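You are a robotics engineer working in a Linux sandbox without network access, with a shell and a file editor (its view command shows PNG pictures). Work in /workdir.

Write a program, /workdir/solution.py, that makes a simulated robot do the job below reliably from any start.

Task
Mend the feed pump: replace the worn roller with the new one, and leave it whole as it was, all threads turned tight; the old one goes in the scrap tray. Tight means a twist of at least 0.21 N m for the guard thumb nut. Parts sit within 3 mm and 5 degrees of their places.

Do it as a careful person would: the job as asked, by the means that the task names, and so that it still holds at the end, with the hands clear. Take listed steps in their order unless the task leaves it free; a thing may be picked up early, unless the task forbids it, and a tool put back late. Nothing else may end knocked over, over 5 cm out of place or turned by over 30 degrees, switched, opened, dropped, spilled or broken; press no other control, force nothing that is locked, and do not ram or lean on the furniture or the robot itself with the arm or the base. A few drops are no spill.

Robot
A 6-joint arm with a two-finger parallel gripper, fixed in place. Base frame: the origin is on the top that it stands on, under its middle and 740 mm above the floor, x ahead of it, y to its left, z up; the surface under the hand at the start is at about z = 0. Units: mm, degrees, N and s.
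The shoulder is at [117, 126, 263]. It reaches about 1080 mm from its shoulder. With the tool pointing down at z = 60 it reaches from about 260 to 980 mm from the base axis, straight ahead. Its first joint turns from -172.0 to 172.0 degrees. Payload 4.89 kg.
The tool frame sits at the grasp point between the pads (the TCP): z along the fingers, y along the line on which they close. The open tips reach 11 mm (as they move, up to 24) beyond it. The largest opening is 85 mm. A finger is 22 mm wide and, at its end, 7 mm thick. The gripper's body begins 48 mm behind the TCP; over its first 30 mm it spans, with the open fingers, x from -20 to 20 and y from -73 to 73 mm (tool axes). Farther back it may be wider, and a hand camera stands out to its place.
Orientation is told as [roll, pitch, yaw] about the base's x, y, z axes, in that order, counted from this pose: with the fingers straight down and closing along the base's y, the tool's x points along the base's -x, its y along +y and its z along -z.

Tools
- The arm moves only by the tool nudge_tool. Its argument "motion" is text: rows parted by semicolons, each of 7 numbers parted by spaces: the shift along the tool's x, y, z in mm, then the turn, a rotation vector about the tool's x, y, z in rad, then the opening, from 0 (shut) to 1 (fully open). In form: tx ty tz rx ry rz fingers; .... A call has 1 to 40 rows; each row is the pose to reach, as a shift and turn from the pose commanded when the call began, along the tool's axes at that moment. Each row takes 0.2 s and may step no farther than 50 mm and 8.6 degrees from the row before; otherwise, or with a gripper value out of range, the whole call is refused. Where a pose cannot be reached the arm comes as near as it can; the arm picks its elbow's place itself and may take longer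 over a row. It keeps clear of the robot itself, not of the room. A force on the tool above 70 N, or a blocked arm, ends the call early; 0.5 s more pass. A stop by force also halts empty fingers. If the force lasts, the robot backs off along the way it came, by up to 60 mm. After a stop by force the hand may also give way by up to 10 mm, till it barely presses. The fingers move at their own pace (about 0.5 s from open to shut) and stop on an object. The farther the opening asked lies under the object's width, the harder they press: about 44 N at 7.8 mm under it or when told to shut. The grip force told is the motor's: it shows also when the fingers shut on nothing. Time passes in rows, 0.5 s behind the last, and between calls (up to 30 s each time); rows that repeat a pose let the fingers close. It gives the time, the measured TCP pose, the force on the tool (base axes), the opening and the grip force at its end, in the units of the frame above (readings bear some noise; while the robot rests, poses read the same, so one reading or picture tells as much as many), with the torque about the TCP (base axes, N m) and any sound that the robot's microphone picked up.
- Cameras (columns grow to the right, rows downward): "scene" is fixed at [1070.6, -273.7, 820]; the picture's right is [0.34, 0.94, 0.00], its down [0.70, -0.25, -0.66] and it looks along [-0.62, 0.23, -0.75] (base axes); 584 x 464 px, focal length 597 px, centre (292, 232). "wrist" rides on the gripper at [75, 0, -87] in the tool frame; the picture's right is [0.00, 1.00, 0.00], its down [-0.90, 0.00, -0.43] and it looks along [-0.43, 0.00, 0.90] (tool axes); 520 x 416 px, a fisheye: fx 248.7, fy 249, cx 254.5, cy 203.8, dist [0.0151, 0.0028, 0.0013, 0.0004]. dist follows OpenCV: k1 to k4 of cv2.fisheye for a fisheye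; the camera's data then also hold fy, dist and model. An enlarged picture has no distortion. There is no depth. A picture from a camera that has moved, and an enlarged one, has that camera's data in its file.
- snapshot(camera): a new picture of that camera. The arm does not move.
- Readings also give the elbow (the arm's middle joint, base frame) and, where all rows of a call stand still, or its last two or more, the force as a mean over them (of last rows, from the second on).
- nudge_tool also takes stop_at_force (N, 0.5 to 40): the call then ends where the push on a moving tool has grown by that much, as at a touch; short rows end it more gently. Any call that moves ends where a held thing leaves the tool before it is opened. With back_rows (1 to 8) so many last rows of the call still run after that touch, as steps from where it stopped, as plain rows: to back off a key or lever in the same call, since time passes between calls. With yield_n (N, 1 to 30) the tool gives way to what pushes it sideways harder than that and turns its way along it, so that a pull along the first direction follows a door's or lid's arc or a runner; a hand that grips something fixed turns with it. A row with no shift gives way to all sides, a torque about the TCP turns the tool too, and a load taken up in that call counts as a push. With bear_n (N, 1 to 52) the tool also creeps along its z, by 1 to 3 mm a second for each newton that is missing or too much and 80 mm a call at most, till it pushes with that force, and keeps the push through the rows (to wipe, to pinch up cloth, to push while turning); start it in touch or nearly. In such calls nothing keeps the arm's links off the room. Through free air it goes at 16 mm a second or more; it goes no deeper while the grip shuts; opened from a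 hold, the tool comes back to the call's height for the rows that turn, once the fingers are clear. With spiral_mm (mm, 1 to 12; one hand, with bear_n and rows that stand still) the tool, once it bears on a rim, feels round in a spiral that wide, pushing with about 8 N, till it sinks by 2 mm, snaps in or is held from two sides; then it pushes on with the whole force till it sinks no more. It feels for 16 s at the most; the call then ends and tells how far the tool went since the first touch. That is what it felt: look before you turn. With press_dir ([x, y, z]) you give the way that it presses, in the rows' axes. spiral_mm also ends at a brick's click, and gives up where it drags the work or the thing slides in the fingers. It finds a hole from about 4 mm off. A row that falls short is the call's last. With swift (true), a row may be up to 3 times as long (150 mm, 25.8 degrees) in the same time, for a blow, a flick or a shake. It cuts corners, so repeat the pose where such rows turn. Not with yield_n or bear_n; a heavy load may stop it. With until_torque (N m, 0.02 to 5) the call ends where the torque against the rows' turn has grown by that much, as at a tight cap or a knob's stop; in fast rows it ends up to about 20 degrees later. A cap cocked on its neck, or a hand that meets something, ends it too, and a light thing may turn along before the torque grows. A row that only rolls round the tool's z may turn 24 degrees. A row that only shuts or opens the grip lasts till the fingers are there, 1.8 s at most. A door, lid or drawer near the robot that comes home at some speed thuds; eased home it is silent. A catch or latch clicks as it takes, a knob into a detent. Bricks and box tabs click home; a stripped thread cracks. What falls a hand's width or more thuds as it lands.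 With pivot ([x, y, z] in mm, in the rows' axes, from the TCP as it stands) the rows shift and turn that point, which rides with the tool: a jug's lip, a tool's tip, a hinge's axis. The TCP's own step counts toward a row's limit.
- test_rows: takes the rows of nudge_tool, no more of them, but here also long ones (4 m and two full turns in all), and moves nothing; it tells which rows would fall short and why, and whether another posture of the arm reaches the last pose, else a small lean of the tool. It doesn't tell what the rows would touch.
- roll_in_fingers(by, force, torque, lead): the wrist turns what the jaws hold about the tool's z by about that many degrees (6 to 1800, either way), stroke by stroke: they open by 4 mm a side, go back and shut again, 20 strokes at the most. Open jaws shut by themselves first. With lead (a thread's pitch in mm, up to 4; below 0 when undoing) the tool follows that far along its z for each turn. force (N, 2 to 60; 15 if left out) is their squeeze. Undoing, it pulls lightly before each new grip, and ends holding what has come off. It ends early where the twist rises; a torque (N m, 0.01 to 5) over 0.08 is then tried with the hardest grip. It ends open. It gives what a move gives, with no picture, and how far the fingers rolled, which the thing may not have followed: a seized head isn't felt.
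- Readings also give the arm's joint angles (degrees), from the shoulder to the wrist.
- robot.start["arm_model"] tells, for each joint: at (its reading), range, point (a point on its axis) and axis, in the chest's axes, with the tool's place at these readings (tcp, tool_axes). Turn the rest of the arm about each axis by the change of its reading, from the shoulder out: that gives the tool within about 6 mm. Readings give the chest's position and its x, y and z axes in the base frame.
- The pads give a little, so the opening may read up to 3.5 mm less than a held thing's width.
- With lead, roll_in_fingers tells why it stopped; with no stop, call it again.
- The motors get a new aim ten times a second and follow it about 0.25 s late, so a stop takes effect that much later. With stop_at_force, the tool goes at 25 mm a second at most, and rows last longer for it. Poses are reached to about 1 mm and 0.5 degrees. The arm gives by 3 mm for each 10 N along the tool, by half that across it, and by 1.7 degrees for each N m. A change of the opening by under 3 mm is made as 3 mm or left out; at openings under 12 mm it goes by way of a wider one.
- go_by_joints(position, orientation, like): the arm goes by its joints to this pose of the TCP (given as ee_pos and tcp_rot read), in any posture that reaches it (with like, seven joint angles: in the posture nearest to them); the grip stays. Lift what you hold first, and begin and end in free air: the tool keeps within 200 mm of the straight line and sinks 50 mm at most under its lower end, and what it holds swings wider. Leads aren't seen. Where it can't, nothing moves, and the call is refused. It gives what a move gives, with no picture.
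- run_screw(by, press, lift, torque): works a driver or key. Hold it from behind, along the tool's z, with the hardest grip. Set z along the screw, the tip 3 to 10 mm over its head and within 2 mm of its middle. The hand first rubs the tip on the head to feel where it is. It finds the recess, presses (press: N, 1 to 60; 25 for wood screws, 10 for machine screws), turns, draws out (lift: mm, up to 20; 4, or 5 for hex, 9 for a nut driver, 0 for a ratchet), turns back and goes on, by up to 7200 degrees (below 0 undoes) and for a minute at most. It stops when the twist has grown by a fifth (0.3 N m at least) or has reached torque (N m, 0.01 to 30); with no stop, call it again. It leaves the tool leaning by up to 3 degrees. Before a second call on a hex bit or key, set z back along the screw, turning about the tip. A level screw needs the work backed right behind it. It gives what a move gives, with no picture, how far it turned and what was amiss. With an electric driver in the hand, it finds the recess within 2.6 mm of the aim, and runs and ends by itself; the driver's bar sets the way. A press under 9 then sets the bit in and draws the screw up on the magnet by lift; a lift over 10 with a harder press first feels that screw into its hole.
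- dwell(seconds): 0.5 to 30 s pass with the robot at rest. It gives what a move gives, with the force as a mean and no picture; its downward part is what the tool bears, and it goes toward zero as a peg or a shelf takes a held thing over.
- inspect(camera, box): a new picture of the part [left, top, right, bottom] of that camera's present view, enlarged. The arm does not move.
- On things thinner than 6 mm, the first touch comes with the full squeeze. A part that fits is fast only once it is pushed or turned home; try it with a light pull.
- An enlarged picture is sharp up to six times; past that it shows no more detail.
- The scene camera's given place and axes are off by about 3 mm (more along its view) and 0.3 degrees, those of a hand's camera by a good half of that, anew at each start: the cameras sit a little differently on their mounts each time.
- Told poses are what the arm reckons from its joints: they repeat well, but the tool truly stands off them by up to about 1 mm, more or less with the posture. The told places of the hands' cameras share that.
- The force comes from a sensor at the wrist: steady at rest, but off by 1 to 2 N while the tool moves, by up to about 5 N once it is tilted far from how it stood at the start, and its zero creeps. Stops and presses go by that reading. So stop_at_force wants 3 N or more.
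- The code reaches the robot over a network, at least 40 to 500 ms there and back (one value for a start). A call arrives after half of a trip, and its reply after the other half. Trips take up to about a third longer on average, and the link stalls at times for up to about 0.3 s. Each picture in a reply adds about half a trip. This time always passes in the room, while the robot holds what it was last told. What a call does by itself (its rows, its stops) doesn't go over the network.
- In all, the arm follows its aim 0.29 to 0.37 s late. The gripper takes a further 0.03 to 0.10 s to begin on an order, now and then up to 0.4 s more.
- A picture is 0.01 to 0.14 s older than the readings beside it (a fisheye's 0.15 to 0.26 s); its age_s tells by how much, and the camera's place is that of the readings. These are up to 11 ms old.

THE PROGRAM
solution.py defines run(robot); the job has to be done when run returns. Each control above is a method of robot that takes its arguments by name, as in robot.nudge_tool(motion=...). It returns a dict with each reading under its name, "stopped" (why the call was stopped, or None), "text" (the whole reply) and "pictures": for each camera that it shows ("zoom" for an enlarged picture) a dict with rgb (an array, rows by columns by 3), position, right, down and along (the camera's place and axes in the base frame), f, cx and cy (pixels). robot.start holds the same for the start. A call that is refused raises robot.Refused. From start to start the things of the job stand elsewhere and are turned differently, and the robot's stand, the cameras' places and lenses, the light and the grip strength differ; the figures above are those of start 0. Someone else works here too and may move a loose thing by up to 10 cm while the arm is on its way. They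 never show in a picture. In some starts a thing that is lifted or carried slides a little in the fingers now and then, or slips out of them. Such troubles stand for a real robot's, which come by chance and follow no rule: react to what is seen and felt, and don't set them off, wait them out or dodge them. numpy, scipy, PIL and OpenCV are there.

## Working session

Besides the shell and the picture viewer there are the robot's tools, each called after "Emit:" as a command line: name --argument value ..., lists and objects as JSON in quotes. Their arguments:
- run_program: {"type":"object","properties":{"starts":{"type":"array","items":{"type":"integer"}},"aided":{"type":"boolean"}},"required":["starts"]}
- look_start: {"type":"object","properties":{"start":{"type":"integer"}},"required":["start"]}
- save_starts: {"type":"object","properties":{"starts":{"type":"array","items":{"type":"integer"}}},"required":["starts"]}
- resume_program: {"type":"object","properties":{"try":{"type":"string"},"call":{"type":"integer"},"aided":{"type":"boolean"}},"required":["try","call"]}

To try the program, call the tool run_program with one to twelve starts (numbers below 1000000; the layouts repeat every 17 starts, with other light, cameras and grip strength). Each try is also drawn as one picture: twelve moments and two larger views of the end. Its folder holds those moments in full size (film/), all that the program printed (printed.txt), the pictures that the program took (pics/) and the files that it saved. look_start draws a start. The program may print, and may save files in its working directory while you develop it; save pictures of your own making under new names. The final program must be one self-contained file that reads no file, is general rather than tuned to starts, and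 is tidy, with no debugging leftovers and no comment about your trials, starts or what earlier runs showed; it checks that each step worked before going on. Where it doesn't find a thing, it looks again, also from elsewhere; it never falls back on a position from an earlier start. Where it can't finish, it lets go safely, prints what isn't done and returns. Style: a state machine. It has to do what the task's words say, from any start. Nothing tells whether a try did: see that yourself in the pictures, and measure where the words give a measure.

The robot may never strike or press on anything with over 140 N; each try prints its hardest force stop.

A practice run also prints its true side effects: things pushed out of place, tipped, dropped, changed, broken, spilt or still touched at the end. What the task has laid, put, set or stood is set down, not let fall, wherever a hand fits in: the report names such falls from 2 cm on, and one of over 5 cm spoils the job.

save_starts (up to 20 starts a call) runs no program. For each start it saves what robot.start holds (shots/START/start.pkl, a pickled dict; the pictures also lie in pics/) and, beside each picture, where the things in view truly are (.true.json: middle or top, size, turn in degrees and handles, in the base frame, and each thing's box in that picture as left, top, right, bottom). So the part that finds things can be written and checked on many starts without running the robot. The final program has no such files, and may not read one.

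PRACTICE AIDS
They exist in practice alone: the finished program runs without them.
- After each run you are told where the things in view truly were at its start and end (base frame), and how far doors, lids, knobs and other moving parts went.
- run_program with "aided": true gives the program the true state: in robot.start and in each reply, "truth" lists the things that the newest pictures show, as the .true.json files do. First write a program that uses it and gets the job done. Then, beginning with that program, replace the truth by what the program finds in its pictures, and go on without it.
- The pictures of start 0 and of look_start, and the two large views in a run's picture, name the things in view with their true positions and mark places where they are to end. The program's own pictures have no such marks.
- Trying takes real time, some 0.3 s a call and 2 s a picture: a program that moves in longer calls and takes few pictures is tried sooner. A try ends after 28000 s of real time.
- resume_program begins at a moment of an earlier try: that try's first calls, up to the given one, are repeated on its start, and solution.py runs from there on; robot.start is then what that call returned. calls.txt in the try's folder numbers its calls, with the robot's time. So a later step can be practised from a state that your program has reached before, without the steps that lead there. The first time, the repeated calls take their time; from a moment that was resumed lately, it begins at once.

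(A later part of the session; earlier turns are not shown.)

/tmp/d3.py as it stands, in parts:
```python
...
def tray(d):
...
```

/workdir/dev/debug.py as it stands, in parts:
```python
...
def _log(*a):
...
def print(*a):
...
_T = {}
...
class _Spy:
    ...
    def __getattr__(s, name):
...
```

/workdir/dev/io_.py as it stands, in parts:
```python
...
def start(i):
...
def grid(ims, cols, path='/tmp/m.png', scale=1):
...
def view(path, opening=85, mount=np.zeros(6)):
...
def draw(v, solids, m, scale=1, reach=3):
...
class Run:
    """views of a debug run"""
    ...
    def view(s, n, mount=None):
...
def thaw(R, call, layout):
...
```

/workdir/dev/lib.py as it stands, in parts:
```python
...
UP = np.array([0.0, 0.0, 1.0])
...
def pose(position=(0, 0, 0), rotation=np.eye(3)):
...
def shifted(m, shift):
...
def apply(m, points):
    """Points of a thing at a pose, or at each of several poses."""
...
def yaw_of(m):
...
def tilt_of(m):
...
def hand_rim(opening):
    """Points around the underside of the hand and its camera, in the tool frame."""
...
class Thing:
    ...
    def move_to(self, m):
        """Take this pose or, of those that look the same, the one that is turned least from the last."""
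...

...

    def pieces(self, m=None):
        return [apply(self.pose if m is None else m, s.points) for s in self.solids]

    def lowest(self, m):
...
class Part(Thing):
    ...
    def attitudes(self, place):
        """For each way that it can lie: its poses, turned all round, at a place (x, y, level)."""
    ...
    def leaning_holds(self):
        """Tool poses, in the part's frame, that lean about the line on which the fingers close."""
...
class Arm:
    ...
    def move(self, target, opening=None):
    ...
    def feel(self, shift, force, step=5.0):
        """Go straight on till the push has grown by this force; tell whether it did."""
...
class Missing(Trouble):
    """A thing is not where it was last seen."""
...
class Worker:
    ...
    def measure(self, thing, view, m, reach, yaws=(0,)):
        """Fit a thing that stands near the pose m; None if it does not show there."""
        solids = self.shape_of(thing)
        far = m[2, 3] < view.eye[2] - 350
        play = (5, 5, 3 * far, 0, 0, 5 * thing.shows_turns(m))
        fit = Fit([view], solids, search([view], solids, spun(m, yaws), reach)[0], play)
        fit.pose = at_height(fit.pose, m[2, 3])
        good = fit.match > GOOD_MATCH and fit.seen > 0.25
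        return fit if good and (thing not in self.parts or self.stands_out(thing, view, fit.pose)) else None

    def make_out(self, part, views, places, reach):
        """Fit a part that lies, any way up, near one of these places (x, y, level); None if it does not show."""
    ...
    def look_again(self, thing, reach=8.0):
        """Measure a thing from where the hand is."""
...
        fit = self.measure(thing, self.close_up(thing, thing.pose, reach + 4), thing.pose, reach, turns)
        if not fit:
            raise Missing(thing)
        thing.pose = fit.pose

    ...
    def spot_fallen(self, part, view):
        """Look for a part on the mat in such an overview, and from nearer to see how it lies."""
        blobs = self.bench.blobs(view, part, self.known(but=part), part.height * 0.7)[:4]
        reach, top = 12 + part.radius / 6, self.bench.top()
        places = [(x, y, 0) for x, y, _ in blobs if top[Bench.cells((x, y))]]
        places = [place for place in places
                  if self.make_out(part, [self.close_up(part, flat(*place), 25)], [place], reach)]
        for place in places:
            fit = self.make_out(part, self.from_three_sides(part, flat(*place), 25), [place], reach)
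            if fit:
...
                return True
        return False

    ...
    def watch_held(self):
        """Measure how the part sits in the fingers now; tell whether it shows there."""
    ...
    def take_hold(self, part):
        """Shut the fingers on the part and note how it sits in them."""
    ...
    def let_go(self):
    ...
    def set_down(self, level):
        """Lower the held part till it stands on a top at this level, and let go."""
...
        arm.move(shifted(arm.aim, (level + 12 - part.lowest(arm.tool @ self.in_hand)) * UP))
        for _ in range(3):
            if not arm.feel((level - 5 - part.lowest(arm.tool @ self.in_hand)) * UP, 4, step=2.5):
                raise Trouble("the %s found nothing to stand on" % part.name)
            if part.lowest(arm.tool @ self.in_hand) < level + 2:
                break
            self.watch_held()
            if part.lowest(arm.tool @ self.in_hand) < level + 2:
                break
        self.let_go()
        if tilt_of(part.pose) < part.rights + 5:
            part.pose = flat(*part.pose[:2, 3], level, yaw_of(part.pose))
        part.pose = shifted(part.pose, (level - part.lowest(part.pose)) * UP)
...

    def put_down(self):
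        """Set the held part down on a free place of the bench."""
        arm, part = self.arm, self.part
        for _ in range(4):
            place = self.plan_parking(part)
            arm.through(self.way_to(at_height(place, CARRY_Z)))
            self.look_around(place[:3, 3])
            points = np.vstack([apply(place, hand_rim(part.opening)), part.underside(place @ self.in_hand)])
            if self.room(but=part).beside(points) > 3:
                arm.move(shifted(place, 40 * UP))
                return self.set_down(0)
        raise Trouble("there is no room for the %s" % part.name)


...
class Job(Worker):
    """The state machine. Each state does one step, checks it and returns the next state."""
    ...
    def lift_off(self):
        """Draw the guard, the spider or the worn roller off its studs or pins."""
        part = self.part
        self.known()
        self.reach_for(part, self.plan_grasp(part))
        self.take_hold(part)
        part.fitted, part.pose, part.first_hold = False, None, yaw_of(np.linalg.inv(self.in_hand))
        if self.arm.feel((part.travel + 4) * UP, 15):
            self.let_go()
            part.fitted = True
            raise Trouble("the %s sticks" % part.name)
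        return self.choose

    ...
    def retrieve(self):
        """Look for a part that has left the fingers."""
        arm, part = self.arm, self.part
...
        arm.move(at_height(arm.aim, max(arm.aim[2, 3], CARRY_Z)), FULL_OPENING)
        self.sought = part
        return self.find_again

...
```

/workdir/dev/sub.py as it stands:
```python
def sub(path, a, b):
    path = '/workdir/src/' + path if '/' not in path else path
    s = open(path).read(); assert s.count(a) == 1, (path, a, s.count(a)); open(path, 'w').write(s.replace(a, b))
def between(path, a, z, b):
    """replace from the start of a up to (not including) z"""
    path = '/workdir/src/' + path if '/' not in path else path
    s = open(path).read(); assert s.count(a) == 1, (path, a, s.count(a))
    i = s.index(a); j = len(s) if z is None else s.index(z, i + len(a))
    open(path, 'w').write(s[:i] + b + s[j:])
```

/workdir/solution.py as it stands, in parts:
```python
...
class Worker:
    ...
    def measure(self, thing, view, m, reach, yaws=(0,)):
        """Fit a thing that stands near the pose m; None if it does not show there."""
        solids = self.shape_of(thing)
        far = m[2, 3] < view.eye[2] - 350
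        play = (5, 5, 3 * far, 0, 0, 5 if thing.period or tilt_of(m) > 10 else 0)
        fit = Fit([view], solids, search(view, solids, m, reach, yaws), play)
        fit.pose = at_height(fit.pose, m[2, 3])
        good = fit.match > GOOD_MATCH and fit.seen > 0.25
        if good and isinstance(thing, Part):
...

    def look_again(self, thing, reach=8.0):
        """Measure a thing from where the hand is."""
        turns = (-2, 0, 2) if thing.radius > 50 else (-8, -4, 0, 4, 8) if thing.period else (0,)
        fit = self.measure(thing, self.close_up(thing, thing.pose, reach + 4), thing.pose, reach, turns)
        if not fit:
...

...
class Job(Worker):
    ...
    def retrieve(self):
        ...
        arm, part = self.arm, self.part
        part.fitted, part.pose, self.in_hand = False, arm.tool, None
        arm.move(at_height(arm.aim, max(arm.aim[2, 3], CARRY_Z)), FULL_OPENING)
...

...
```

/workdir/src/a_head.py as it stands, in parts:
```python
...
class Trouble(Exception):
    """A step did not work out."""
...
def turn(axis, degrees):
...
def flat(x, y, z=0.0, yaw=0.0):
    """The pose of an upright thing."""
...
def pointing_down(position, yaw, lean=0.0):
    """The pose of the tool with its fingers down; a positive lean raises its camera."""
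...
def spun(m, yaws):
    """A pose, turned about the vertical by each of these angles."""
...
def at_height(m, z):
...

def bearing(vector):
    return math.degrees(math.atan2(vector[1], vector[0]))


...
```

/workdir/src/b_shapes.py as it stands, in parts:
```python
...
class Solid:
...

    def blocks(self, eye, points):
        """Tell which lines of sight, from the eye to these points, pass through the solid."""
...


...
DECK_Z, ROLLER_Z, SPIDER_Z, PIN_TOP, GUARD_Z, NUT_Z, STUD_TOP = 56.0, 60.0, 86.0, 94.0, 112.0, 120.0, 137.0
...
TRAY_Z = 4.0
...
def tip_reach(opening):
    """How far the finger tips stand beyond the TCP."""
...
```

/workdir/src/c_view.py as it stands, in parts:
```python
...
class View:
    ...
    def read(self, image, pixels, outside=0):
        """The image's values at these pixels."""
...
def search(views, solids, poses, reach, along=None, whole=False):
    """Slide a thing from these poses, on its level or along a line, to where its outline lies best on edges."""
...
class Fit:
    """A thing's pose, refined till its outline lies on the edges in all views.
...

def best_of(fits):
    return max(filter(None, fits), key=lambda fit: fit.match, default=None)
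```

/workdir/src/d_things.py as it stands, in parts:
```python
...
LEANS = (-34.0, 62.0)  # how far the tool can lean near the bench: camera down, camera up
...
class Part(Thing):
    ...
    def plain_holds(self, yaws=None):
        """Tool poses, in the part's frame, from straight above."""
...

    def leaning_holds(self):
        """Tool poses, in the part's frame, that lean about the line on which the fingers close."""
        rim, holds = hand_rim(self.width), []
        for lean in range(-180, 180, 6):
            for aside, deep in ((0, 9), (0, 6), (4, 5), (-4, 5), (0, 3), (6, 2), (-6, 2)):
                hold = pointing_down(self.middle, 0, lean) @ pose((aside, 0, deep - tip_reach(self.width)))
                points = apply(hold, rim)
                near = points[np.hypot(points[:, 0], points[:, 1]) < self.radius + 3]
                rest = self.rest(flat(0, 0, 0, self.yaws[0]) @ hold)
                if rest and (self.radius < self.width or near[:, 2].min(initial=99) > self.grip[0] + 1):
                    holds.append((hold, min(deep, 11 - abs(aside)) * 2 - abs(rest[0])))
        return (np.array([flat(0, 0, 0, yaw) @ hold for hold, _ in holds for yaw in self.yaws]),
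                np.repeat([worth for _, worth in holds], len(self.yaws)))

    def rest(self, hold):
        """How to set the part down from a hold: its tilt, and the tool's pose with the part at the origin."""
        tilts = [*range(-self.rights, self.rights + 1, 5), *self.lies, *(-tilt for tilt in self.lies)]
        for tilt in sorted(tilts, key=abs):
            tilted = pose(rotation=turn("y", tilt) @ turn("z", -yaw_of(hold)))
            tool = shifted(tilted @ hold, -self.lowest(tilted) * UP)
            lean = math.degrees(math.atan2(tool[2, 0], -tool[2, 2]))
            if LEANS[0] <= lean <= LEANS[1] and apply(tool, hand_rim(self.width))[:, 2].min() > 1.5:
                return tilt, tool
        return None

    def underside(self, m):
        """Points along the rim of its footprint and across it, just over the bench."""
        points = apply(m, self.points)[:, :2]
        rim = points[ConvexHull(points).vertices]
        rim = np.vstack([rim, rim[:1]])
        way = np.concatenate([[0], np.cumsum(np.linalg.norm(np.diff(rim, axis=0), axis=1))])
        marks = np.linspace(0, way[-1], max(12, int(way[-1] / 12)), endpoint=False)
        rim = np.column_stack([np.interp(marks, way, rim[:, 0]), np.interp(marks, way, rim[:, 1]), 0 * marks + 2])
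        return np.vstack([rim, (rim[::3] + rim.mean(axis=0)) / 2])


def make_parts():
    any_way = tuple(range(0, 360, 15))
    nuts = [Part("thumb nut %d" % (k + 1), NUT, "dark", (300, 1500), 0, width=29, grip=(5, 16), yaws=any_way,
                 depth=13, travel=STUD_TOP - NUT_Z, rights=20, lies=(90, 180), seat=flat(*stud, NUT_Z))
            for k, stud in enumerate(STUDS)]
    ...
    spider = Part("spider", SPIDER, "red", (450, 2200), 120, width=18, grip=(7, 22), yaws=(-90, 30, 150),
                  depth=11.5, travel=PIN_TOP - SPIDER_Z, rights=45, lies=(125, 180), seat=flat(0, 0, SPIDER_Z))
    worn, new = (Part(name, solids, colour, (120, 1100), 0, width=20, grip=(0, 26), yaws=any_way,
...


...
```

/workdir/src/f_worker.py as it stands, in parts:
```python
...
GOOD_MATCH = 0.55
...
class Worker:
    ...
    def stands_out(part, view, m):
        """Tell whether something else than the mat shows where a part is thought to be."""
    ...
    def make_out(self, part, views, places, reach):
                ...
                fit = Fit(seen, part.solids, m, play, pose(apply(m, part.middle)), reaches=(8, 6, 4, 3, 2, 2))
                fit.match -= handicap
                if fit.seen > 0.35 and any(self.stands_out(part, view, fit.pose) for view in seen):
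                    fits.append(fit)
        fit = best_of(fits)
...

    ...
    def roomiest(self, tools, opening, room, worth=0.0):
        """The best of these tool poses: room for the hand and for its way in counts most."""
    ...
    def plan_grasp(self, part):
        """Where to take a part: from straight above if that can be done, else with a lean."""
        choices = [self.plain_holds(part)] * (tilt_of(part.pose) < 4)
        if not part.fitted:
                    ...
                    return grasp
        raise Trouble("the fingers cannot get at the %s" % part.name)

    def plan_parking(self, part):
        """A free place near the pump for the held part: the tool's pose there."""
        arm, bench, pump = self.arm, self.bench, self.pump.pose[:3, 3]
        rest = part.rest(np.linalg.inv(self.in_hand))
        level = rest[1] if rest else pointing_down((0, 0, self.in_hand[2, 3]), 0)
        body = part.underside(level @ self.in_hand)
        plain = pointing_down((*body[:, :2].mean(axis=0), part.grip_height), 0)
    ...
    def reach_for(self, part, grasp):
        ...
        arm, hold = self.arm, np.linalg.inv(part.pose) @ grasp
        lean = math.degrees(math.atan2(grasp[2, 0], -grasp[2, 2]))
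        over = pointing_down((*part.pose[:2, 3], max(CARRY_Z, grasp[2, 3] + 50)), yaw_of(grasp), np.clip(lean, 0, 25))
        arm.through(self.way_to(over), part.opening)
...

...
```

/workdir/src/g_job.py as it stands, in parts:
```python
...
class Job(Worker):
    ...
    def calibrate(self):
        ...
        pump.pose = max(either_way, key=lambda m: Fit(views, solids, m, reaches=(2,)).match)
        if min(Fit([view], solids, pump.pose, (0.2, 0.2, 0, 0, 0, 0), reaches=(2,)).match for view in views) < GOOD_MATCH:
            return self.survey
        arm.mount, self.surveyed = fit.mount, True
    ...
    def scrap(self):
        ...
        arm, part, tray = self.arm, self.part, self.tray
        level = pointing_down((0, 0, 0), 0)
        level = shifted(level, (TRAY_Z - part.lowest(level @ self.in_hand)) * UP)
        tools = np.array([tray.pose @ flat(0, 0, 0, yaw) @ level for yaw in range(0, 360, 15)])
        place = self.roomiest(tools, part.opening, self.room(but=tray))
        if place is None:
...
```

```bash
cd /workdir/dev; cat > /tmp/e.py <<'E'
from sub import *
sub('f_worker.py','''        turns = (-2, 0, 2) if thing.radius > 50 else (-8, -4, 0, 4, 8) if thing.period else (0,)
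''','''        turns = (-2, 0, 2) if thing.radius > 50 else (-8, -4, 0, 4, 8) if thing.shows_turns(thing.pose) else (0,)
''')
sub('f_worker.py','5 if thing.period or tilt_of(m) > 10 else 0)','5 * thing.shows_turns(m))')
sub('d_things.py','''    def pieces(self, m=None):''','''    def shows_turns(self, m):
        """Tell whether it looks different when it is turned about the vertical."""
        return bool(self.period) or 10 < tilt_of(m) < 170

    def pieces(self, m=None):''')
sub('f_worker.py','''                part.pose = fit.pose
                return True''','''                part.move_to(fit.pose)
                return True''')
sub('f_worker.py','''            part.pose = fit.pose
        return bool(fit)''','''            part.move_to(fit.pose)
        return bool(fit)''')
sub('g_job.py','part.fitted, part.pose, self.in_hand = False, arm.tool, None','part.fitted, part.pose, self.in_hand = False, arm.tool @ self.in_hand, None')
sub('g_job.py','''        self.take_hold(part)
        part.pose = None
        return self.choose
''','''        self.take_hold(part)
        raised, part.pose = part.lowest(part.pose) > 2, None
        if raised and self.arm.feel((part.travel + 4) * UP, 15):
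            self.let_go()
            raise Missing(part)
        return self.choose
''')
sub('f_worker.py','''        arm, part = self.arm, self.part
        self.watch_held()
        arm.move(shifted(arm.aim, (level + 12''','''        arm, part, seen = self.arm, self.part, self.watch_held()
        arm.move(shifted(arm.aim, (level + 12''')
sub('f_worker.py','''        part.pose = shifted(part.pose, (level - part.lowest(part.pose)) * UP)
''','''        part.pose = shifted(part.pose, (level - part.lowest(part.pose)) * UP)
        if not seen:
            raise Missing(part)
''')
E
PYTHONPATH=. python3 /tmp/e.py
cat > drops.py <<'E'


# ======== drop practice
import random as _random
_D = dict(left=Counter(), fuse=None, rng=None)
_PER = 2
def _drop_call(s, **k):
    job = _T.get('job')
    if _D['rng'] is None:
        _D['rng'] = _random.Random(str(s.start['ee_pos']) + str(float(np.asarray(s.start['pictures']['scene']['rgb']).mean())) + 'a')
    rng = _D['rng']
    held = job is not None and job.in_hand is not None and not job.part.fitted and job.arm.opening == 0
    if not held:
        _D['fuse'] = None
        return _Spy.__getattr__(s, 'nudge_tool')(**k)
    key = (job.part.name, job.part in job.to_remove)
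    if _D['fuse'] is None:
        _D['fuse'] = 1e9
        if tilt_of(job.in_hand) > 176 and _D['left'][key] < _PER:
            _D['left'][key] += 1
            if rng.random() < 0.65: _D['fuse'] = rng.uniform(0.6, 4.5)
    rows = k['motion'].split('; ')
    if _D['fuse'] > 0.2 * len(rows):
        _D['fuse'] -= 0.2 * len(rows) + 0.6
        return _Spy.__getattr__(s, 'nudge_tool')(**k)
    n = max(0, int(_D['fuse'] / 0.2))
    rows = (rows + rows[-1:] * 3)[:min(n + 3, 40)]
    rows = rows[:n] + [r.rsplit(' ', 1)[0] + ' %.3f' % ((job.part.width + 7) / 85) for r in rows[n:]]
    _D['fuse'] = None
    _log('DROP', key)
    r = dict(_Spy.__getattr__(s, 'nudge_tool')(motion='; '.join(rows)))
    r['stopped'] = 'the held thing left the tool'
    return r
_Spy.nudge_tool = _drop_call
_gu = Job.give_up
def _give_up(self):
    part = self.part
    _log('LOST', part and part.name)
    if part is None or part is self.guard or part.fitted or _D.setdefault('lost', Counter())[part] > 0: return _gu(self)
    _D['lost'][part] += 1
    if self.in_hand is not None:
        try: self.put_down()
        except Exception: return _gu(self)
    part.pose = None
    self.to_remove = [p for p in self.to_remove if p is not part]; self.to_fit = [p for p in self.to_fit if p is not part]
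    return self.choose
Job.give_up = _give_up
_fa = Job.find_again
def _find_again(self):
    _D['n'] = _D.get('n', 0) + 1
    if _D['n'] > 1:
        _D['n'] = 0
        return self.give_up
    r = _fa(self)
    if r == self.choose:
        _D['n'] = 0
        t = self.sought
        _log('FOUND', t.name, (apply(t.pose, t.middle) if t in self.parts else t.pose[:3, 3]).round(1), 'tilt %.0f yaw %.0f' % (tilt_of(t.pose), yaw_of(t.pose)))
    return r
Job.find_again = _find_again
MOST_VISITS = 14
E
cat > build.sh <<'E'
#!/bin/bash
cd /workdir; cat src/[a-z]_*.py > dev/lib.py
if [ "$1" = debug ]; then cat dev/lib.py dev/debug.py > solution.py; fi
if [ "$1" = drops ]; then cat dev/lib.py dev/debug.py dev/drops.py > solution.py; fi
if [ "$1" = final ]; then cp dev/lib.py solution.py; fi
E
./build.sh
cat > /tmp/t.py <<'E'
import sys,time; sys.path.insert(0,'/workdir/dev')
from io_ import *
np.set_printoptions(suppress=True, precision=1, linewidth=200)
R=Run('../runs/015_start20')
job=thaw(R,227,3); part=job.part
for ns,pl in (([235],(525,-203,0)),([239,235],(525,-203,0)),([257,262],(550,-135,0))):
    t=time.time(); f=job.make_out(part,[R.view(n) for n in ns],[pl],15)
    print(ns, f and (f.match,f.seen,L.apply(f.pose,part.middle),L.tilt_of(f.pose)), time.time()-t)
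for p in job.parts:
    t=time.time(); h,w=p.leaning_holds(); print(p.name,len(h),time.time()-t)
    for poses in p.attitudes((450,-50,0)):
        m=poses[0]; tools=m@h
        lean=np.degrees(np.arctan2(tools[:,2,0],-tools[:,2,2]))
        ok=(L.apply(tools,L.hand_rim(p.opening))[:,:,2].min(axis=1)>1)&(-tools[:,2,2]>np.cos(np.radians(62)))
        print('  tilt',round(L.tilt_of(m)),ok.sum(),'best worth',w[ok].max() if ok.any() else None, (w[ok]>w[ok].max()-20).sum() if ok.any() else 0)
E
python3 /tmp/t.py
```

```text
[235] (0.8642049229423991, 0.9444444444444444, array([ 522.1, -198.1,    5.5]), 179.99999852122068) 0.30994224548339844
[239, 235] (0.7158642236228634, 0.9337606837606838, array([ 522.6, -198.8,    8. ]), 179.50369714986724) 0.5904030799865723
[257, 262] (0.6601942076168118, 1.0, array([ 554.2, -139.1,    5.9]), 10.102978036205812) 0.5329630374908447
thumb nut 1 7536 0.19843244552612305
  tilt 0 2112 best worth 18 2064
  tilt 90 424 best worth 10 42
  tilt 180 312 best worth -174 312
thumb nut 2 7536 0.19749903678894043
  tilt 0 2112 best worth 18 2064
  tilt 90 424 best worth 10 42
  tilt 180 312 best worth -174 312
guard 114 0.14164185523986816
  tilt 0 100 best worth 12 98
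  tilt 25 98 best worth 12 96
spider 144 0.16396045684814453
  tilt 0 111 best worth 12 111
  tilt 125 0 best worth None 0
  tilt 180 0 best worth None 0
worn roller 5496 0.13158035278320312
  tilt 0 2496 best worth 18 2448
  tilt 90 157 best worth 6 12
new roller 5496 0.1303255558013916
  tilt 0 2496 best worth 18 2448
  tilt 90 157 best worth 6 12
```

```bash
cd /workdir/dev; cat > /tmp/t.py <<'E'
import sys,time; sys.path.insert(0,'/workdir/dev')
from io_ import *
np.set_printoptions(suppress=True, precision=1, linewidth=200)
R=Run('../runs/015_start20')
job=thaw(R,227,3); part=job.part
vs=[R.view(n) for n in (257,262,259)]
ims=[]
for poses in list(part.attitudes((550,-135,0)))[::2]:
    m,s=L.search(vs[:2],part.solids,poses,15,whole=True)
    f=L.Fit(vs[:2],part.solids,m,(4,4,0,0,0,8),reaches=(8,6,4,3,2,2))
    print(s,f.match,m[:3,3],f.pose[:3,3],[L.Fit([v],part.solids,f.pose,(2,2,0,0,0,0)).match for v in vs])
    ims+=[cv2.resize(draw(v,part.solids,f.pose)[130:390,130:390],None,fx=2,fy=2) for v in vs]
grid(ims,3)
E
python3 /tmp/t.py
```

```text
1.4313704879016518 0.5169105672140061 [ 555.4 -139.3    0.1] [ 555.9 -139.2    0.1] [0.6708081471411136, 0.4846677813758608, 0.4321505648141064]
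1.5227982377527791 0.650408361552703 [ 554.3 -139.3   16. ] [ 554.3 -139.1   16. ] [0.7731367677745554, 0.8155290283120891, 0.8378035801796863]
```

View /tmp/m.png

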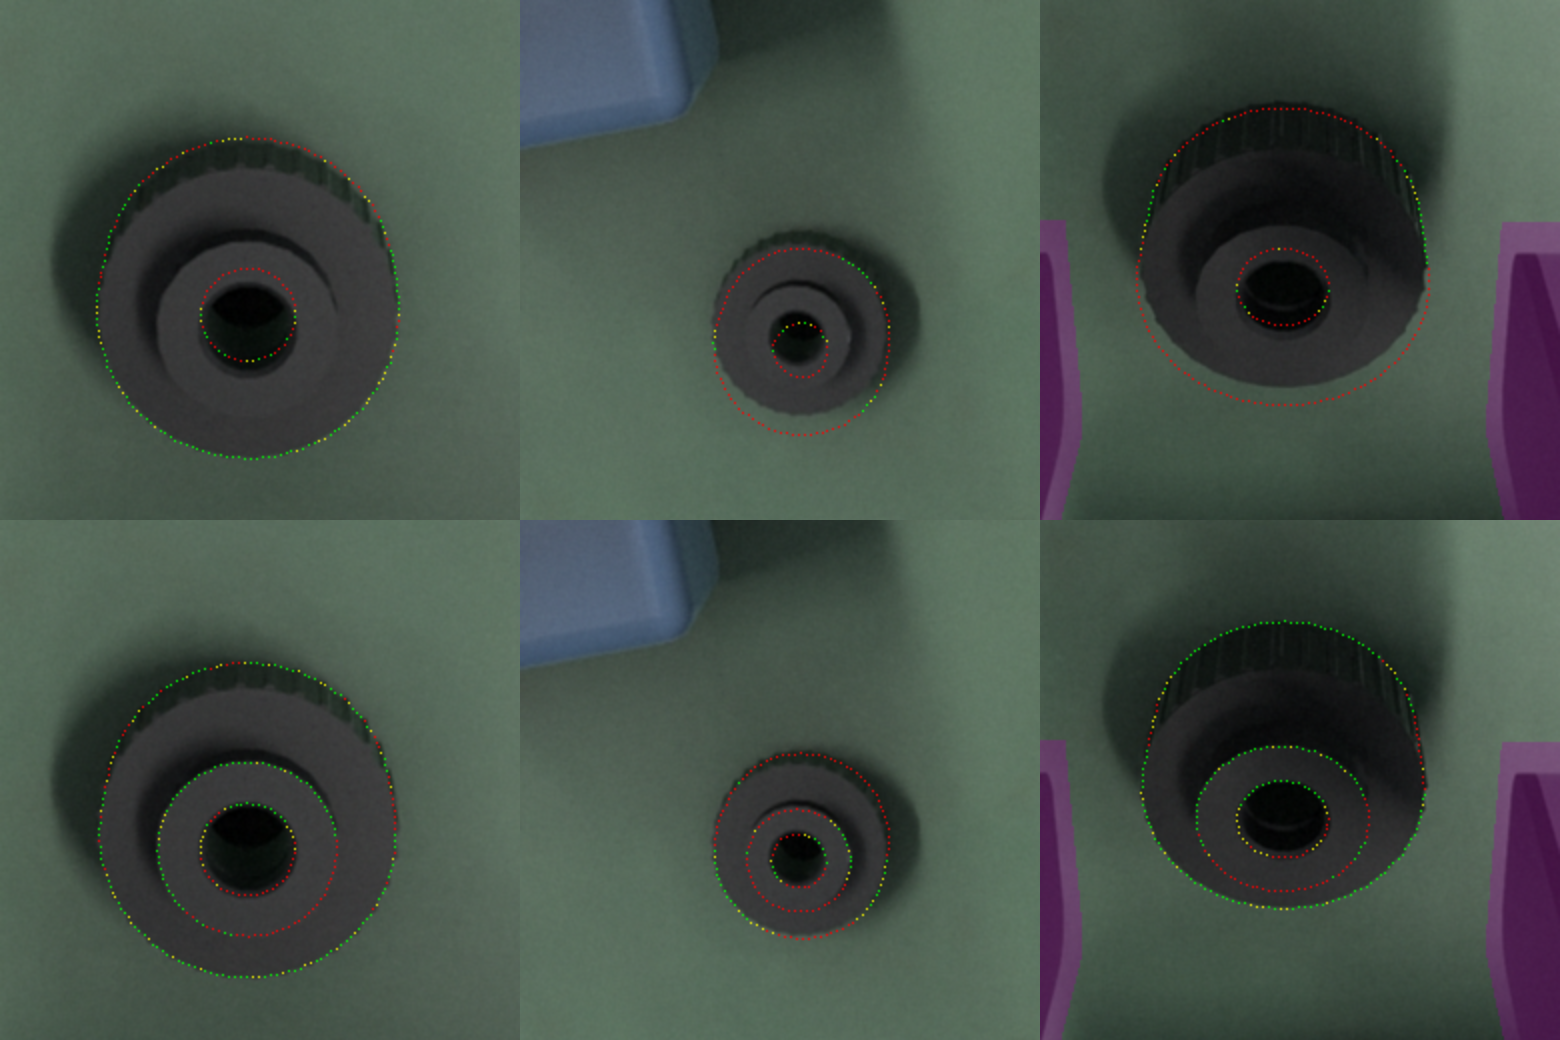

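```bash
cd /workdir/dev; cat > /tmp/e.py <<'E'
from sub import *
sub('c_view.py','''def best_of(fits):''','''def agreement(views, solids, m):
    """The match of a pose in views that may each be off by a little."""
    fits = [Fit([view], solids, m, (0.5, 0.5, 0, 0, 0, 0), reaches=(3, 2)) for view in views]
    return float(np.average([fit.match for fit in fits], weights=[fit.seen + 1e-6 for fit in fits]))


def best_of(fits):''')
sub('f_worker.py','''                fit.match -= handicap
                if fit.seen > 0.35 and any(self.stands_out(part, view, fit.pose) for view in seen):
''','''                fit.match = agreement(seen, part.solids, fit.pose) - handicap
                if (fit.seen > 0.35 and part.lowest(fit.pose) > min(level, DECK_Z) - 2
                        and any(self.stands_out(part, view, fit.pose) for view in seen)):
''')
sub('g_job.py','''        if min(Fit([view], solids, pump.pose, (0.2, 0.2, 0, 0, 0, 0), reaches=(2,)).match for view in views) < GOOD_MATCH:
''','''        if min(agreement([view], solids, pump.pose) for view in views) < GOOD_MATCH:
''')
sub('b_shapes.py','''    def blocks(self, eye, points):''','''    def near(self, points, margin):
        """Tell which of these points lie in the solid or within a margin of it."""
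        return (points @ self.planes[:, :3].T + self.planes[:, 3]).max(axis=-1) < margin

    def blocks(self, eye, points):''')
sub('a_head.py','''def bearing(vector):''','''def lean_of(m):
    """How far a tool, or each of several, leans with its camera up."""
    return np.degrees(np.arctan2(m[..., 2, 0], -m[..., 2, 2]))


def bearing(vector):''')
between('d_things.py','    def leaning_holds(self):','    def underside','''    def leaning_holds(self):
        """Tool poses, in the part's frame, that lean about the line on which the fingers close, and their worth.

        A hold is worth more, the more of the part the pads cover and the more upright it can be set down.
        """
        tip, rim = tip_reach(self.width), hand_rim(self.width)
        shifts = np.array([pose((aside, 0, deep - tip)) for aside in range(-9, 10) for deep in range(-1, 10)])
        finger = np.mgrid[-11:11:5j, self.width / 2 + 2:self.width / 2 + 14:3j, tip - 30:tip:6j].reshape(3, -1).T
        axis, found = np.outer(np.linspace(*self.grip, 12), UP), []
        for lean in range(-180, 180, 4):
            holds = pointing_down(self.middle, self.yaws[0], lean) @ shifts
            x, _, z = apply(np.linalg.inv(holds), axis).T
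            covered = np.clip(np.minimum(11 - np.abs(x), tip - z), 0, 5).mean(axis=0)
            worth = 6 * covered - np.abs(self.rests(holds)[0])
            usable = (covered > 0.8) & np.isfinite(worth)
            if self.period:
                usable &= ~np.any([s.near(apply(holds, finger), 0.7) for s in self.solids], axis=(0, 2))
            for yaw in self.yaws if usable.any() else ():
                turned = flat(0, 0, 0, yaw - self.yaws[0]) @ holds
                tools = self.pose @ turned
                if LEANS[0] <= lean_of(tools[0]) <= LEANS[1] and abs(tools[0, 2, 1]) < 0.7:
                    clear = apply(tools, rim)[..., 2].min(axis=1) > self.lowest(self.pose) + 1.2
                    if (usable & clear).any():
                        k = np.where(usable & clear, worth, -np.inf).argmax()
                        found.append((turned[k], worth[k] - 30 * abs(tools[0, 2, 1])))
        return np.array([hold for hold, _ in found]).reshape(-1, 4, 4), np.array([worth for _, worth in found])

    def rests(self, holds, slack=0.0):
        """How to set the part down from each of these holds, as near upright as can be.

        Gives its tilts (infinite where there is no way) and the tool's poses with the part at the origin.
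        """
        best, places, rim = np.full(len(holds), np.inf), holds.copy(), hand_rim(self.width)
        tilts = [*range(-self.rights, self.rights + 1, 5), *self.lies, *(-tilt for tilt in self.lies)]
        for tilt in sorted(tilts, key=abs, reverse=True):
            tilted = pose(rotation=turn("y", tilt) @ turn("z", -yaw_of(holds[0])))
            tools = shifted(tilted, -self.lowest(tilted) * UP) @ holds
            if LEANS[0] - slack <= lean_of(tools[0]) <= LEANS[1] + slack:
                lack = 1.5 - apply(tools, rim)[..., 2].min(axis=1)
                tools[:, 2, 3] += np.maximum(lack, 0)
                best[lack <= slack], places[lack <= slack] = tilt, tools[lack <= slack]
        return best, places

''')
sub('f_worker.py','''        rest = part.rest(np.linalg.inv(self.in_hand))
        level = rest[1] if rest else pointing_down((0, 0, self.in_hand[2, 3]), 0)
''','''        (tilt,), (level,) = part.rests(np.linalg.inv(self.in_hand)[None], slack=3)
        if np.isinf(tilt):
            level = self.hanging(0)
''')
sub('f_worker.py','''    def plan_parking(self, part):''','''    def hanging(self, level):
        """The pose of the tool, pointing down over the origin, that has the held part on this level."""
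        tool = pointing_down((0, 0, 0), 0)
        return at_height(tool, level + max(-self.part.lowest(tool @ self.in_hand), tip_reach(self.part.width) + 1.5))

    def plan_parking(self, part):''')
sub('g_job.py','''        level = pointing_down((0, 0, 0), 0)
        level = shifted(level, (TRAY_Z - part.lowest(level @ self.in_hand)) * UP)
        tools = np.array([tray.pose @ flat(0, 0, 0, yaw) @ level for yaw in range(0, 360, 15)])
''','''        tools = tray.pose @ np.array(spun(self.hanging(TRAY_Z), range(0, 360, 15)))
''')
between('f_worker.py','        choices = [self.plain_holds(part)]','        raise Trouble("the fingers cannot get at the %s"','''        choices = [lambda: self.plain_holds(part)] * (tilt_of(part.pose) < 4) + [part.leaning_holds] * (not part.fitted)
        for wary in (True, False):
            room = self.room(part, wary)
            for choice in choices:
                holds, worth = choice()
                grasp = self.roomiest(part.pose @ holds, part.opening, room, worth)
                if grasp is not None:
                    return grasp
''')
sub('f_worker.py','        lean = math.degrees(math.atan2(grasp[2, 0], -grasp[2, 2]))\n','        lean = lean_of(grasp)\n')
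E
PYTHONPATH=. python3 /tmp/e.py; ./build.sh
cat > /tmp/t.py <<'E'
import sys,time; sys.path.insert(0,'/workdir/dev')
from io_ import *
np.set_printoptions(suppress=True, precision=1, linewidth=200)
R=Run('../runs/015_start20')
job=thaw(R,227,3); part=job.part
for ns,pl in (([235],(525,-203,0)),([239,235],(525,-203,0)),([257,262],(550,-135,0))):
    t=time.time(); f=job.make_out(part,[R.view(n) for n in ns],[pl],15)
    print(ns, f and (f.match,f.seen,L.apply(f.pose,part.middle),L.tilt_of(f.pose)), time.time()-t)
for p in job.parts[1:5]:
    for poses in p.attitudes((450,-50,0)):
        p.pose=m=poses[0]; t=time.time(); h,w=p.leaning_holds(); tools=m@h
        lvl=np.abs(tools[:,2,1])<.05
        lean=L.lean_of(tools)
        print(p.name,'tilt',round(L.tilt_of(m)),len(h),'%.1fs'%(time.time()-t), {int(round(l)):int(w[lvl&(np.round(lean)==round(l))].max()) for l in sorted(lean[lvl])})
E
python3 /tmp/t.py
```

```text
[235] (0.8645630873560805, 0.9444444444444444, array([ 522.1, -198.1,    5.5]), 179.99999852122068) 0.2852916717529297
[239, 235] (0.8229079549235828, 0.9354838709677419, array([ 521.9, -198.8,    5.5]), 179.99999914622634) 0.6119117736816406
[257, 262] (0.7917003365728149, 1.0, array([ 554.3, -139.1,    5.5]), 179.99999879258172) 0.5544693470001221
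thumb nut 2 tilt 0 576 0.3s {-32: 27, -28: 26, -24: 26, -20: 26, -16: 27, -12: 27, -8: 27, -4: 27, 0: 29, 4: 27, 8: 27, 12: 27, 16: 27, 20: 26, 24: 26, 28: 26, 32: 27, 36: 25, 40: 25, 44: 26, 48: 25, 52: 25, 56: 25, 60: 27}
thumb nut 2 tilt 90 187 0.2s {-34: 24, -30: 27, -26: 21, -22: 18, -18: 14, -14: 14, -10: 9, -6: -60, -2: -60, 2: -60, 6: -60, 10: -60, 14: -60, 18: -60, 22: -60, 26: -60, 30: -60, 34: -60, 38: 8, 42: 11, 46: 16, 50: 15, 54: 17, 58: 22, 62: 22}
thumb nut 2 tilt 180 576 0.3s {-32: -82, -28: -166, -24: -165, -20: -165, -16: -163, -12: -163, -8: -163, -4: -163, 0: -161, 4: -163, 8: -163, 12: -163, 16: -163, 20: -165, 24: -165, 28: -166, 32: -166, 36: -166, 40: -166, 44: -166, 48: -166, 52: -166, 56: -74, 60: -74}
guard tilt 0 48 0.8s {-32: 21, -28: 21, -24: 21, -20: 21, -16: 20, -12: 20, -8: 22, -4: 22, 0: 22, 4: 22, 8: 22, 12: 20, 16: 20, 20: 21, 24: 21, 28: 21, 32: 21, 36: 21, 40: 20, 44: 20, 48: 20, 52: 20, 56: 21, 60: 21}
guard tilt 25 48 0.8s {}
spider tilt 0 72 2.1s {-32: 26, -28: 26, -24: 26, -20: 25, -16: 25, -12: 23, -8: 23, -4: 23, 0: 21, 4: 21, 8: 21, 12: 19, 16: 19, 20: 22, 24: 25, 28: 24, 32: 26, 36: 27, 40: 27, 44: 26, 48: 26, 52: 25, 56: 25, 60: 24}
spider tilt 125 22 2.1s {-31: -105, -27: -106, -23: -108, -19: -105, -15: -105, -11: -104, -7: -102, -3: -100, 1: -100, 5: -98, 9: -103, 13: -103, 17: -106, 21: -108, 25: -111, 37: -118, 41: -113, 45: -113, 49: -30, 53: -23, 57: -17, 61: -9}
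spider tilt 180 6 2.1s {8: -175, 12: -173}
worn roller tilt 0 576 0.2s {-32: 22, -28: 22, -24: 22, -20: 22, -16: 22, -12: 22, -8: 21, -4: 21, 0: 21, 4: 21, 8: 21, 12: 22, 16: 22, 20: 22, 24: 22, 28: 22, 32: 22, 36: 22, 40: 22, 44: 23, 48: 22, 52: 21, 56: 21, 60: 20}
worn roller tilt 90 89 0.1s {-34: 11, -30: 12, -26: 8, -22: 6, -18: -72, -14: -71, -10: -71, -6: -71, -2: -71, 2: -71, 6: -71, 10: -71, 14: -71, 18: -72, 22: -74, 26: -76, 30: -77, 34: -78, 38: -79, 42: -79, 46: 0, 50: 1, 54: 6, 58: 12, 62: 13}
```

```bash
cd /workdir/dev; PYTHONPATH=. python3 - <<'E'
from sub import *
sub('d_things.py','lies=(125, 180), seat','lies=(125, 155, 180), seat')
E
./build.sh drops; cd ..; python3 -m pyflakes solution.py 2>&1 | head
```

```text
python3.13: No module named pyflakes
```

Emit:
run_program --starts '[34,35,36,37]' --aided true

```text
start 34: the program ran to its end; ended at 803 s after 433 calls; force stops 0; side effects: none; picture: runs/016_start34/film.png
truly, at the start (base frame, mm): feed pump drive middle [472.0, -46.0, 69.0], turned 53.0 degrees; roller middle [455.0, -33.0, 73.0], turned 53.0 degrees; roller middle [469.0, -66.0, 73.0], turned 53.0 degrees; roller middle [219.0, -200.0, 13.0], turned 17.0 degrees; rotor spider middle [467.0, -42.0, 97.0], turned 53.0 degrees; rotor guard middle [472.0, -46.0, 125.0], turned 53.0 degrees; guard thumb nut middle [432.0, -98.0, 128.0], turned 53.0 degrees; guard thumb nut middle [512.0, 7.0, 128.0], turned 53.0 degrees; worn roller middle [491.0, -38.0, 73.0], turned 53.0 degrees; scrap tray inside top [721.0, 2.0, 4.0], turned -151.0 degrees; feed pump leaflet middle [558.0, 235.0, 133.0], turned 13.0 degrees; scrap tray middle [721.0, 2.0, 15.0], turned -151.0 degrees
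truly, at the end (base frame, mm): feed pump drive middle [471.0, -45.0, 69.0], turned 53.0 degrees; roller middle [455.0, -33.0, 73.0], turned 52.0 degrees; roller middle [469.0, -66.0, 73.0], turned 53.0 degrees; roller middle [605.0, -80.0, 9.0], turned 135.0 degrees; rotor spider middle [467.0, -42.0, 97.0], turned 53.0 degrees; rotor guard middle [471.0, -45.0, 124.0], turned 53.0 degrees; guard thumb nut middle [431.0, -98.0, 128.0], turned 90.0 degrees; guard thumb nut middle [511.0, 7.0, 128.0], turned -36.0 degrees; worn roller middle [490.0, -37.0, 73.0], turned 12.0 degrees; scrap tray inside top [721.0, 2.0, 4.0], turned -151.0 degrees; feed pump leaflet middle [558.0, 235.0, 133.0], turned 13.0 degrees; scrap tray middle [721.0, 2.0, 15.0], turned -151.0 degrees
c76 the guard has left the fingers
c130 the spider has left the fingers
c173 the worn roller has left the fingers
c240 the new roller has left the fingers
c252 the fingers cannot get at the new roller
c252 the fingers cannot get at the new roller
c252 the fingers cannot get at the new roller
c252 the fingers cannot get at the new roller
c252 the fingers cannot get at the new roller
c252 the fingers cannot get at the new roller
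c252 the fingers cannot get at the new roller
c252 the fingers cannot get at the new roller
c252 the fingers cannot get at the new roller
c252 the fingers cannot get at the new roller
c252 the fingers cannot get at the new roller
c252 the fingers cannot get at the new roller
c291 the guard has left the fingers
c345 the thumb nut 1 has left the fingers
c389 the thumb nut 1 is tight: 0.53 N m
c429 the thumb nut 2 is tight: 0.42 N m
c433 The pump is mended.

start 35: the program ran to its end; ended at 1431 s after 690 calls; force stops 0; side effects: none; picture: runs/016_start35/film.png
truly, at the start (base frame, mm): feed pump drive middle [499.0, -278.0, 69.0], turned -7.0 degrees; roller middle [501.0, -257.0, 73.0], turned -7.0 degrees; roller middle [479.0, -286.0, 73.0], turned -7.0 degrees; roller middle [387.0, -438.0, 13.0], turned 141.0 degrees; rotor spider middle [499.0, -272.0, 97.0], turned -7.0 degrees; rotor guard middle [499.0, -278.0, 125.0], turned -7.0 degrees; guard thumb nut middle [433.0, -269.0, 128.0], turned -7.0 degrees; guard thumb nut middle [564.0, -286.0, 128.0], turned -7.0 degrees; worn roller middle [516.0, -290.0, 73.0], turned -7.0 degrees; scrap tray inside top [652.0, -436.0, 4.0], turned -21.0 degrees; scrap tray middle [652.0, -436.0, 15.0], turned -21.0 degrees
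truly, at the end (base frame, mm): feed pump drive middle [497.0, -276.0, 69.0], turned -8.0 degrees; roller middle [500.0, -255.0, 73.0], turned -8.0 degrees; roller middle [478.0, -283.0, 73.0], turned -8.0 degrees; roller middle [514.0, -289.0, 73.0], turned -77.0 degrees; rotor spider middle [498.0, -270.0, 97.0], turned -8.0 degrees; rotor guard middle [497.0, -276.0, 124.0], turned -8.0 degrees; guard thumb nut middle [432.0, -266.0, 128.0], turned 147.0 degrees; guard thumb nut middle [563.0, -285.0, 128.0], turned -178.0 degrees; worn roller middle [652.0, -436.0, 17.0], turned -8.0 degrees; scrap tray inside top [652.0, -436.0, 4.0], turned -21.0 degrees; scrap tray middle [652.0, -436.0, 15.0], turned -21.0 degrees; feed pump leaflet middle [653.0, -35.0, 133.0], turned -43.0 degrees
c33 the thumb nut 1 has left the fingers
c59 the thumb nut 1 is not where it was
c83 the thumb nut 1 is not where it was
c107 the thumb nut 1 is not where it was
c131 the thumb nut 1 is not where it was
c155 the thumb nut 1 is not where it was
c179 the thumb nut 1 is not where it was
c203 the thumb nut 1 is not where it was
c227 the thumb nut 1 is not where it was
c251 the thumb nut 1 is not where it was
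c275 the thumb nut 1 is not where it was
c348 the guard has left the fingers
c431 the new roller has left the fingers
c479 the spider has left the fingers
c527 the guard has left the fingers
c580 the thumb nut 1 has left the fingers
c628 the thumb nut 1 is tight: 0.52 N m
c642 the thumb nut 2 has left the fingers
c686 the thumb nut 2 is tight: 0.40 N m
c690 The pump is mended.

start 36: the program ran to its end; ended at 633 s after 375 calls; force stops 0; side effects: hp nut0 on the floor; picture: runs/016_start36/film.png
truly, at the start (base frame, mm): feed pump drive middle [570.0, -153.0, 69.0], turned 50.0 degrees; roller middle [554.0, -139.0, 73.0], turned 50.0 degrees; roller middle [567.0, -173.0, 73.0], turned 50.0 degrees; roller middle [326.0, -37.0, 13.0], turned 36.0 degrees; rotor spider middle [566.0, -149.0, 97.0], turned 50.0 degrees; rotor guard middle [570.0, -153.0, 125.0], turned 50.0 degrees; guard thumb nut middle [528.0, -203.0, 128.0], turned 50.0 degrees; guard thumb nut middle [612.0, -102.0, 128.0], turned 50.0 degrees; worn roller middle [590.0, -145.0, 73.0], turned 50.0 degrees; scrap tray inside top [793.0, -205.0, 4.0], turned -7.0 degrees; feed pump leaflet middle [512.0, 127.0, 133.0], turned 4.0 degrees
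truly, at the end (base frame, mm): feed pump drive middle [570.0, -152.0, 69.0], turned 51.0 degrees; roller middle [554.0, -139.0, 73.0], turned 51.0 degrees; roller middle [566.0, -173.0, 73.0], turned 51.0 degrees; roller middle [589.0, -145.0, 73.0], turned -62.0 degrees; rotor spider middle [507.0, -160.0, 74.0], turned 44.0 degrees; rotor guard middle [570.0, -152.0, 125.0], turned 51.0 degrees; guard thumb nut middle [612.0, -101.0, 128.0], turned -154.0 degrees; worn roller middle [794.0, -204.0, 17.0], turned 42.0 degrees; scrap tray inside top [793.0, -205.0, 4.0], turned -7.0 degrees; feed pump leaflet middle [512.0, 127.0, 133.0], turned 4.0 degrees; scrap tray middle [793.0, -205.0, 15.0], turned -7.0 degrees
c77 the guard has left the fingers
c124 the spider has left the fingers
c237 the guard has left the fingers
c299 the thumb nut 1 has left the fingers
c371 the thumb nut 2 is tight: 0.59 N m
c375 The pump is mended.

start 37: the program ran to its end; ended at 1197 s after 726 calls; force stops 0; side effects: none; picture: runs/016_start37/film.png
truly, at the start (base frame, mm): feed pump drive middle [410.0, -203.0, 69.0], turned -4.0 degrees; roller middle [411.0, -182.0, 73.0], turned -4.0 degrees; roller middle [391.0, -212.0, 73.0], turned -4.0 degrees; roller middle [548.0, -118.0, 13.0], turned 121.0 degrees; rotor spider middle [410.0, -197.0, 97.0], turned -4.0 degrees; rotor guard middle [410.0, -203.0, 125.0], turned -4.0 degrees; guard thumb nut middle [344.0, -198.0, 128.0], turned -4.0 degrees; guard thumb nut middle [476.0, -207.0, 128.0], turned -4.0 degrees; worn roller middle [427.0, -214.0, 73.0], turned -4.0 degrees; scrap tray inside top [754.0, -127.0, 4.0], turned -18.0 degrees
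truly, at the end (base frame, mm): feed pump drive middle [408.0, -200.0, 69.0], turned -6.0 degrees; roller middle [411.0, -179.0, 73.0], turned -6.0 degrees; roller middle [389.0, -208.0, 73.0], turned -6.0 degrees; roller middle [425.0, -212.0, 73.0], turned -91.0 degrees; rotor spider middle [435.0, -1.0, 11.0], turned 7.0 degrees; rotor guard middle [409.0, -200.0, 125.0], turned 174.0 degrees; guard thumb nut middle [343.0, -193.0, 128.0], turned 35.0 degrees; guard thumb nut middle [815.0, -242.0, 14.0], turned 140.0 degrees; worn roller middle [754.0, -128.0, 17.0], turned 25.0 degrees; scrap tray inside top [754.0, -127.0, 4.0], turned -18.0 degrees
c57 the thumb nut 2 has left the fingers
c72 the thumb nut 2 is not where it was
c85 the thumb nut 2 is not where it was
c98 the thumb nut 2 is not where it was
c111 the thumb nut 2 is not where it was
c124 the thumb nut 2 is not where it was
c137 the thumb nut 2 is not where it was
c150 the thumb nut 2 is not where it was
c163 the thumb nut 2 is not where it was
c176 the thumb nut 2 is not where it was
c189 the thumb nut 2 is not where it was
c202 the thumb nut 2 is not where it was
c215 the thumb nut 2 is not where it was
c228 the thumb nut 2 is not where it was
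c241 the thumb nut 2 is not where it was
c253 the guard has left the fingers
c346 the new roller is not where it was
c386 the new roller has left the fingers
c430 the spider has left the fingers
c449 the fingers cannot get at the spider
c449 the fingers cannot get at the spider
c449 the fingers cannot get at the spider
c449 the fingers cannot get at the spider
c449 the fingers cannot get at the spider
c449 the fingers cannot get at the spider
c449 the fingers cannot get at the spider
c449 the fingers cannot get at the spider
c449 the fingers cannot get at the spider
c449 the fingers cannot get at the spider
c449 the fingers cannot get at the spider
c449 the fingers cannot get at the spider
c449 the fingers cannot get at the spider
c504 the thumb nut 1 has left the fingers
c529 the thumb nut 1 is not where it was
c553 the thumb nut 1 is not where it was
c577 the thumb nut 1 is not where it was
c601 the thumb nut 1 is not where it was
c625 the thumb nut 1 is not where it was
c650 the thumb nut 1 is not where it was
c674 the thumb nut 1 is not where it was
c722 the thumb nut 1 is tight: 0.40 N m
c726 The pump is mended.
```

```bash
cd /workdir; cat > dev/drp.py <<'E'
import sys,re
for d in sys.argv[1:]:
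    print('==',d); L=open(d+'/log.txt').read().split('\n'); last=None
    for i,l in enumerate(L):
        if l.startswith('DROP'):
            p=re.search(r'c(\d+) .*? p(\[.*?\])',L[i-1]); print(l,'c'+p[1],p[2]); key=l.split("'")[1].replace(' 1','').replace(' 2','').replace('new ','')[-6:]
            for m in L[i:i+400]:
                if m.strip().startswith('truth') and key in m:
                    print('     truth',re.findall(key+r'(\[.*?\]/-?\d+/\d+)',m)); break
                if m.startswith(('FOUND','LOST')): break
        elif l.startswith(('FOUND','LOST','>>','Traceback')) and 'left the fingers' not in l and 'tight' not in l:
            if l not in (last or ()): print('   ',l)
            last=[l]+(last or [])[:2]
E
python3 dev/drp.py runs/016_start3?
```

```text
== runs/016_start34Traceback (most recent call last):
  File "/workdir/dev/drp.py", line 6, in <module>
    p=re.search(r'c(\d+) .*? p(\[.*?\])',L[i-1]); print(l,'c'+p[1],p[2]); key=l.split("'")[1].replace(' 1','').replace(' 2','').replace('new ','')[-6:]
                                                              ~^^^
TypeError: 'NoneType' object is not subscriptable
```

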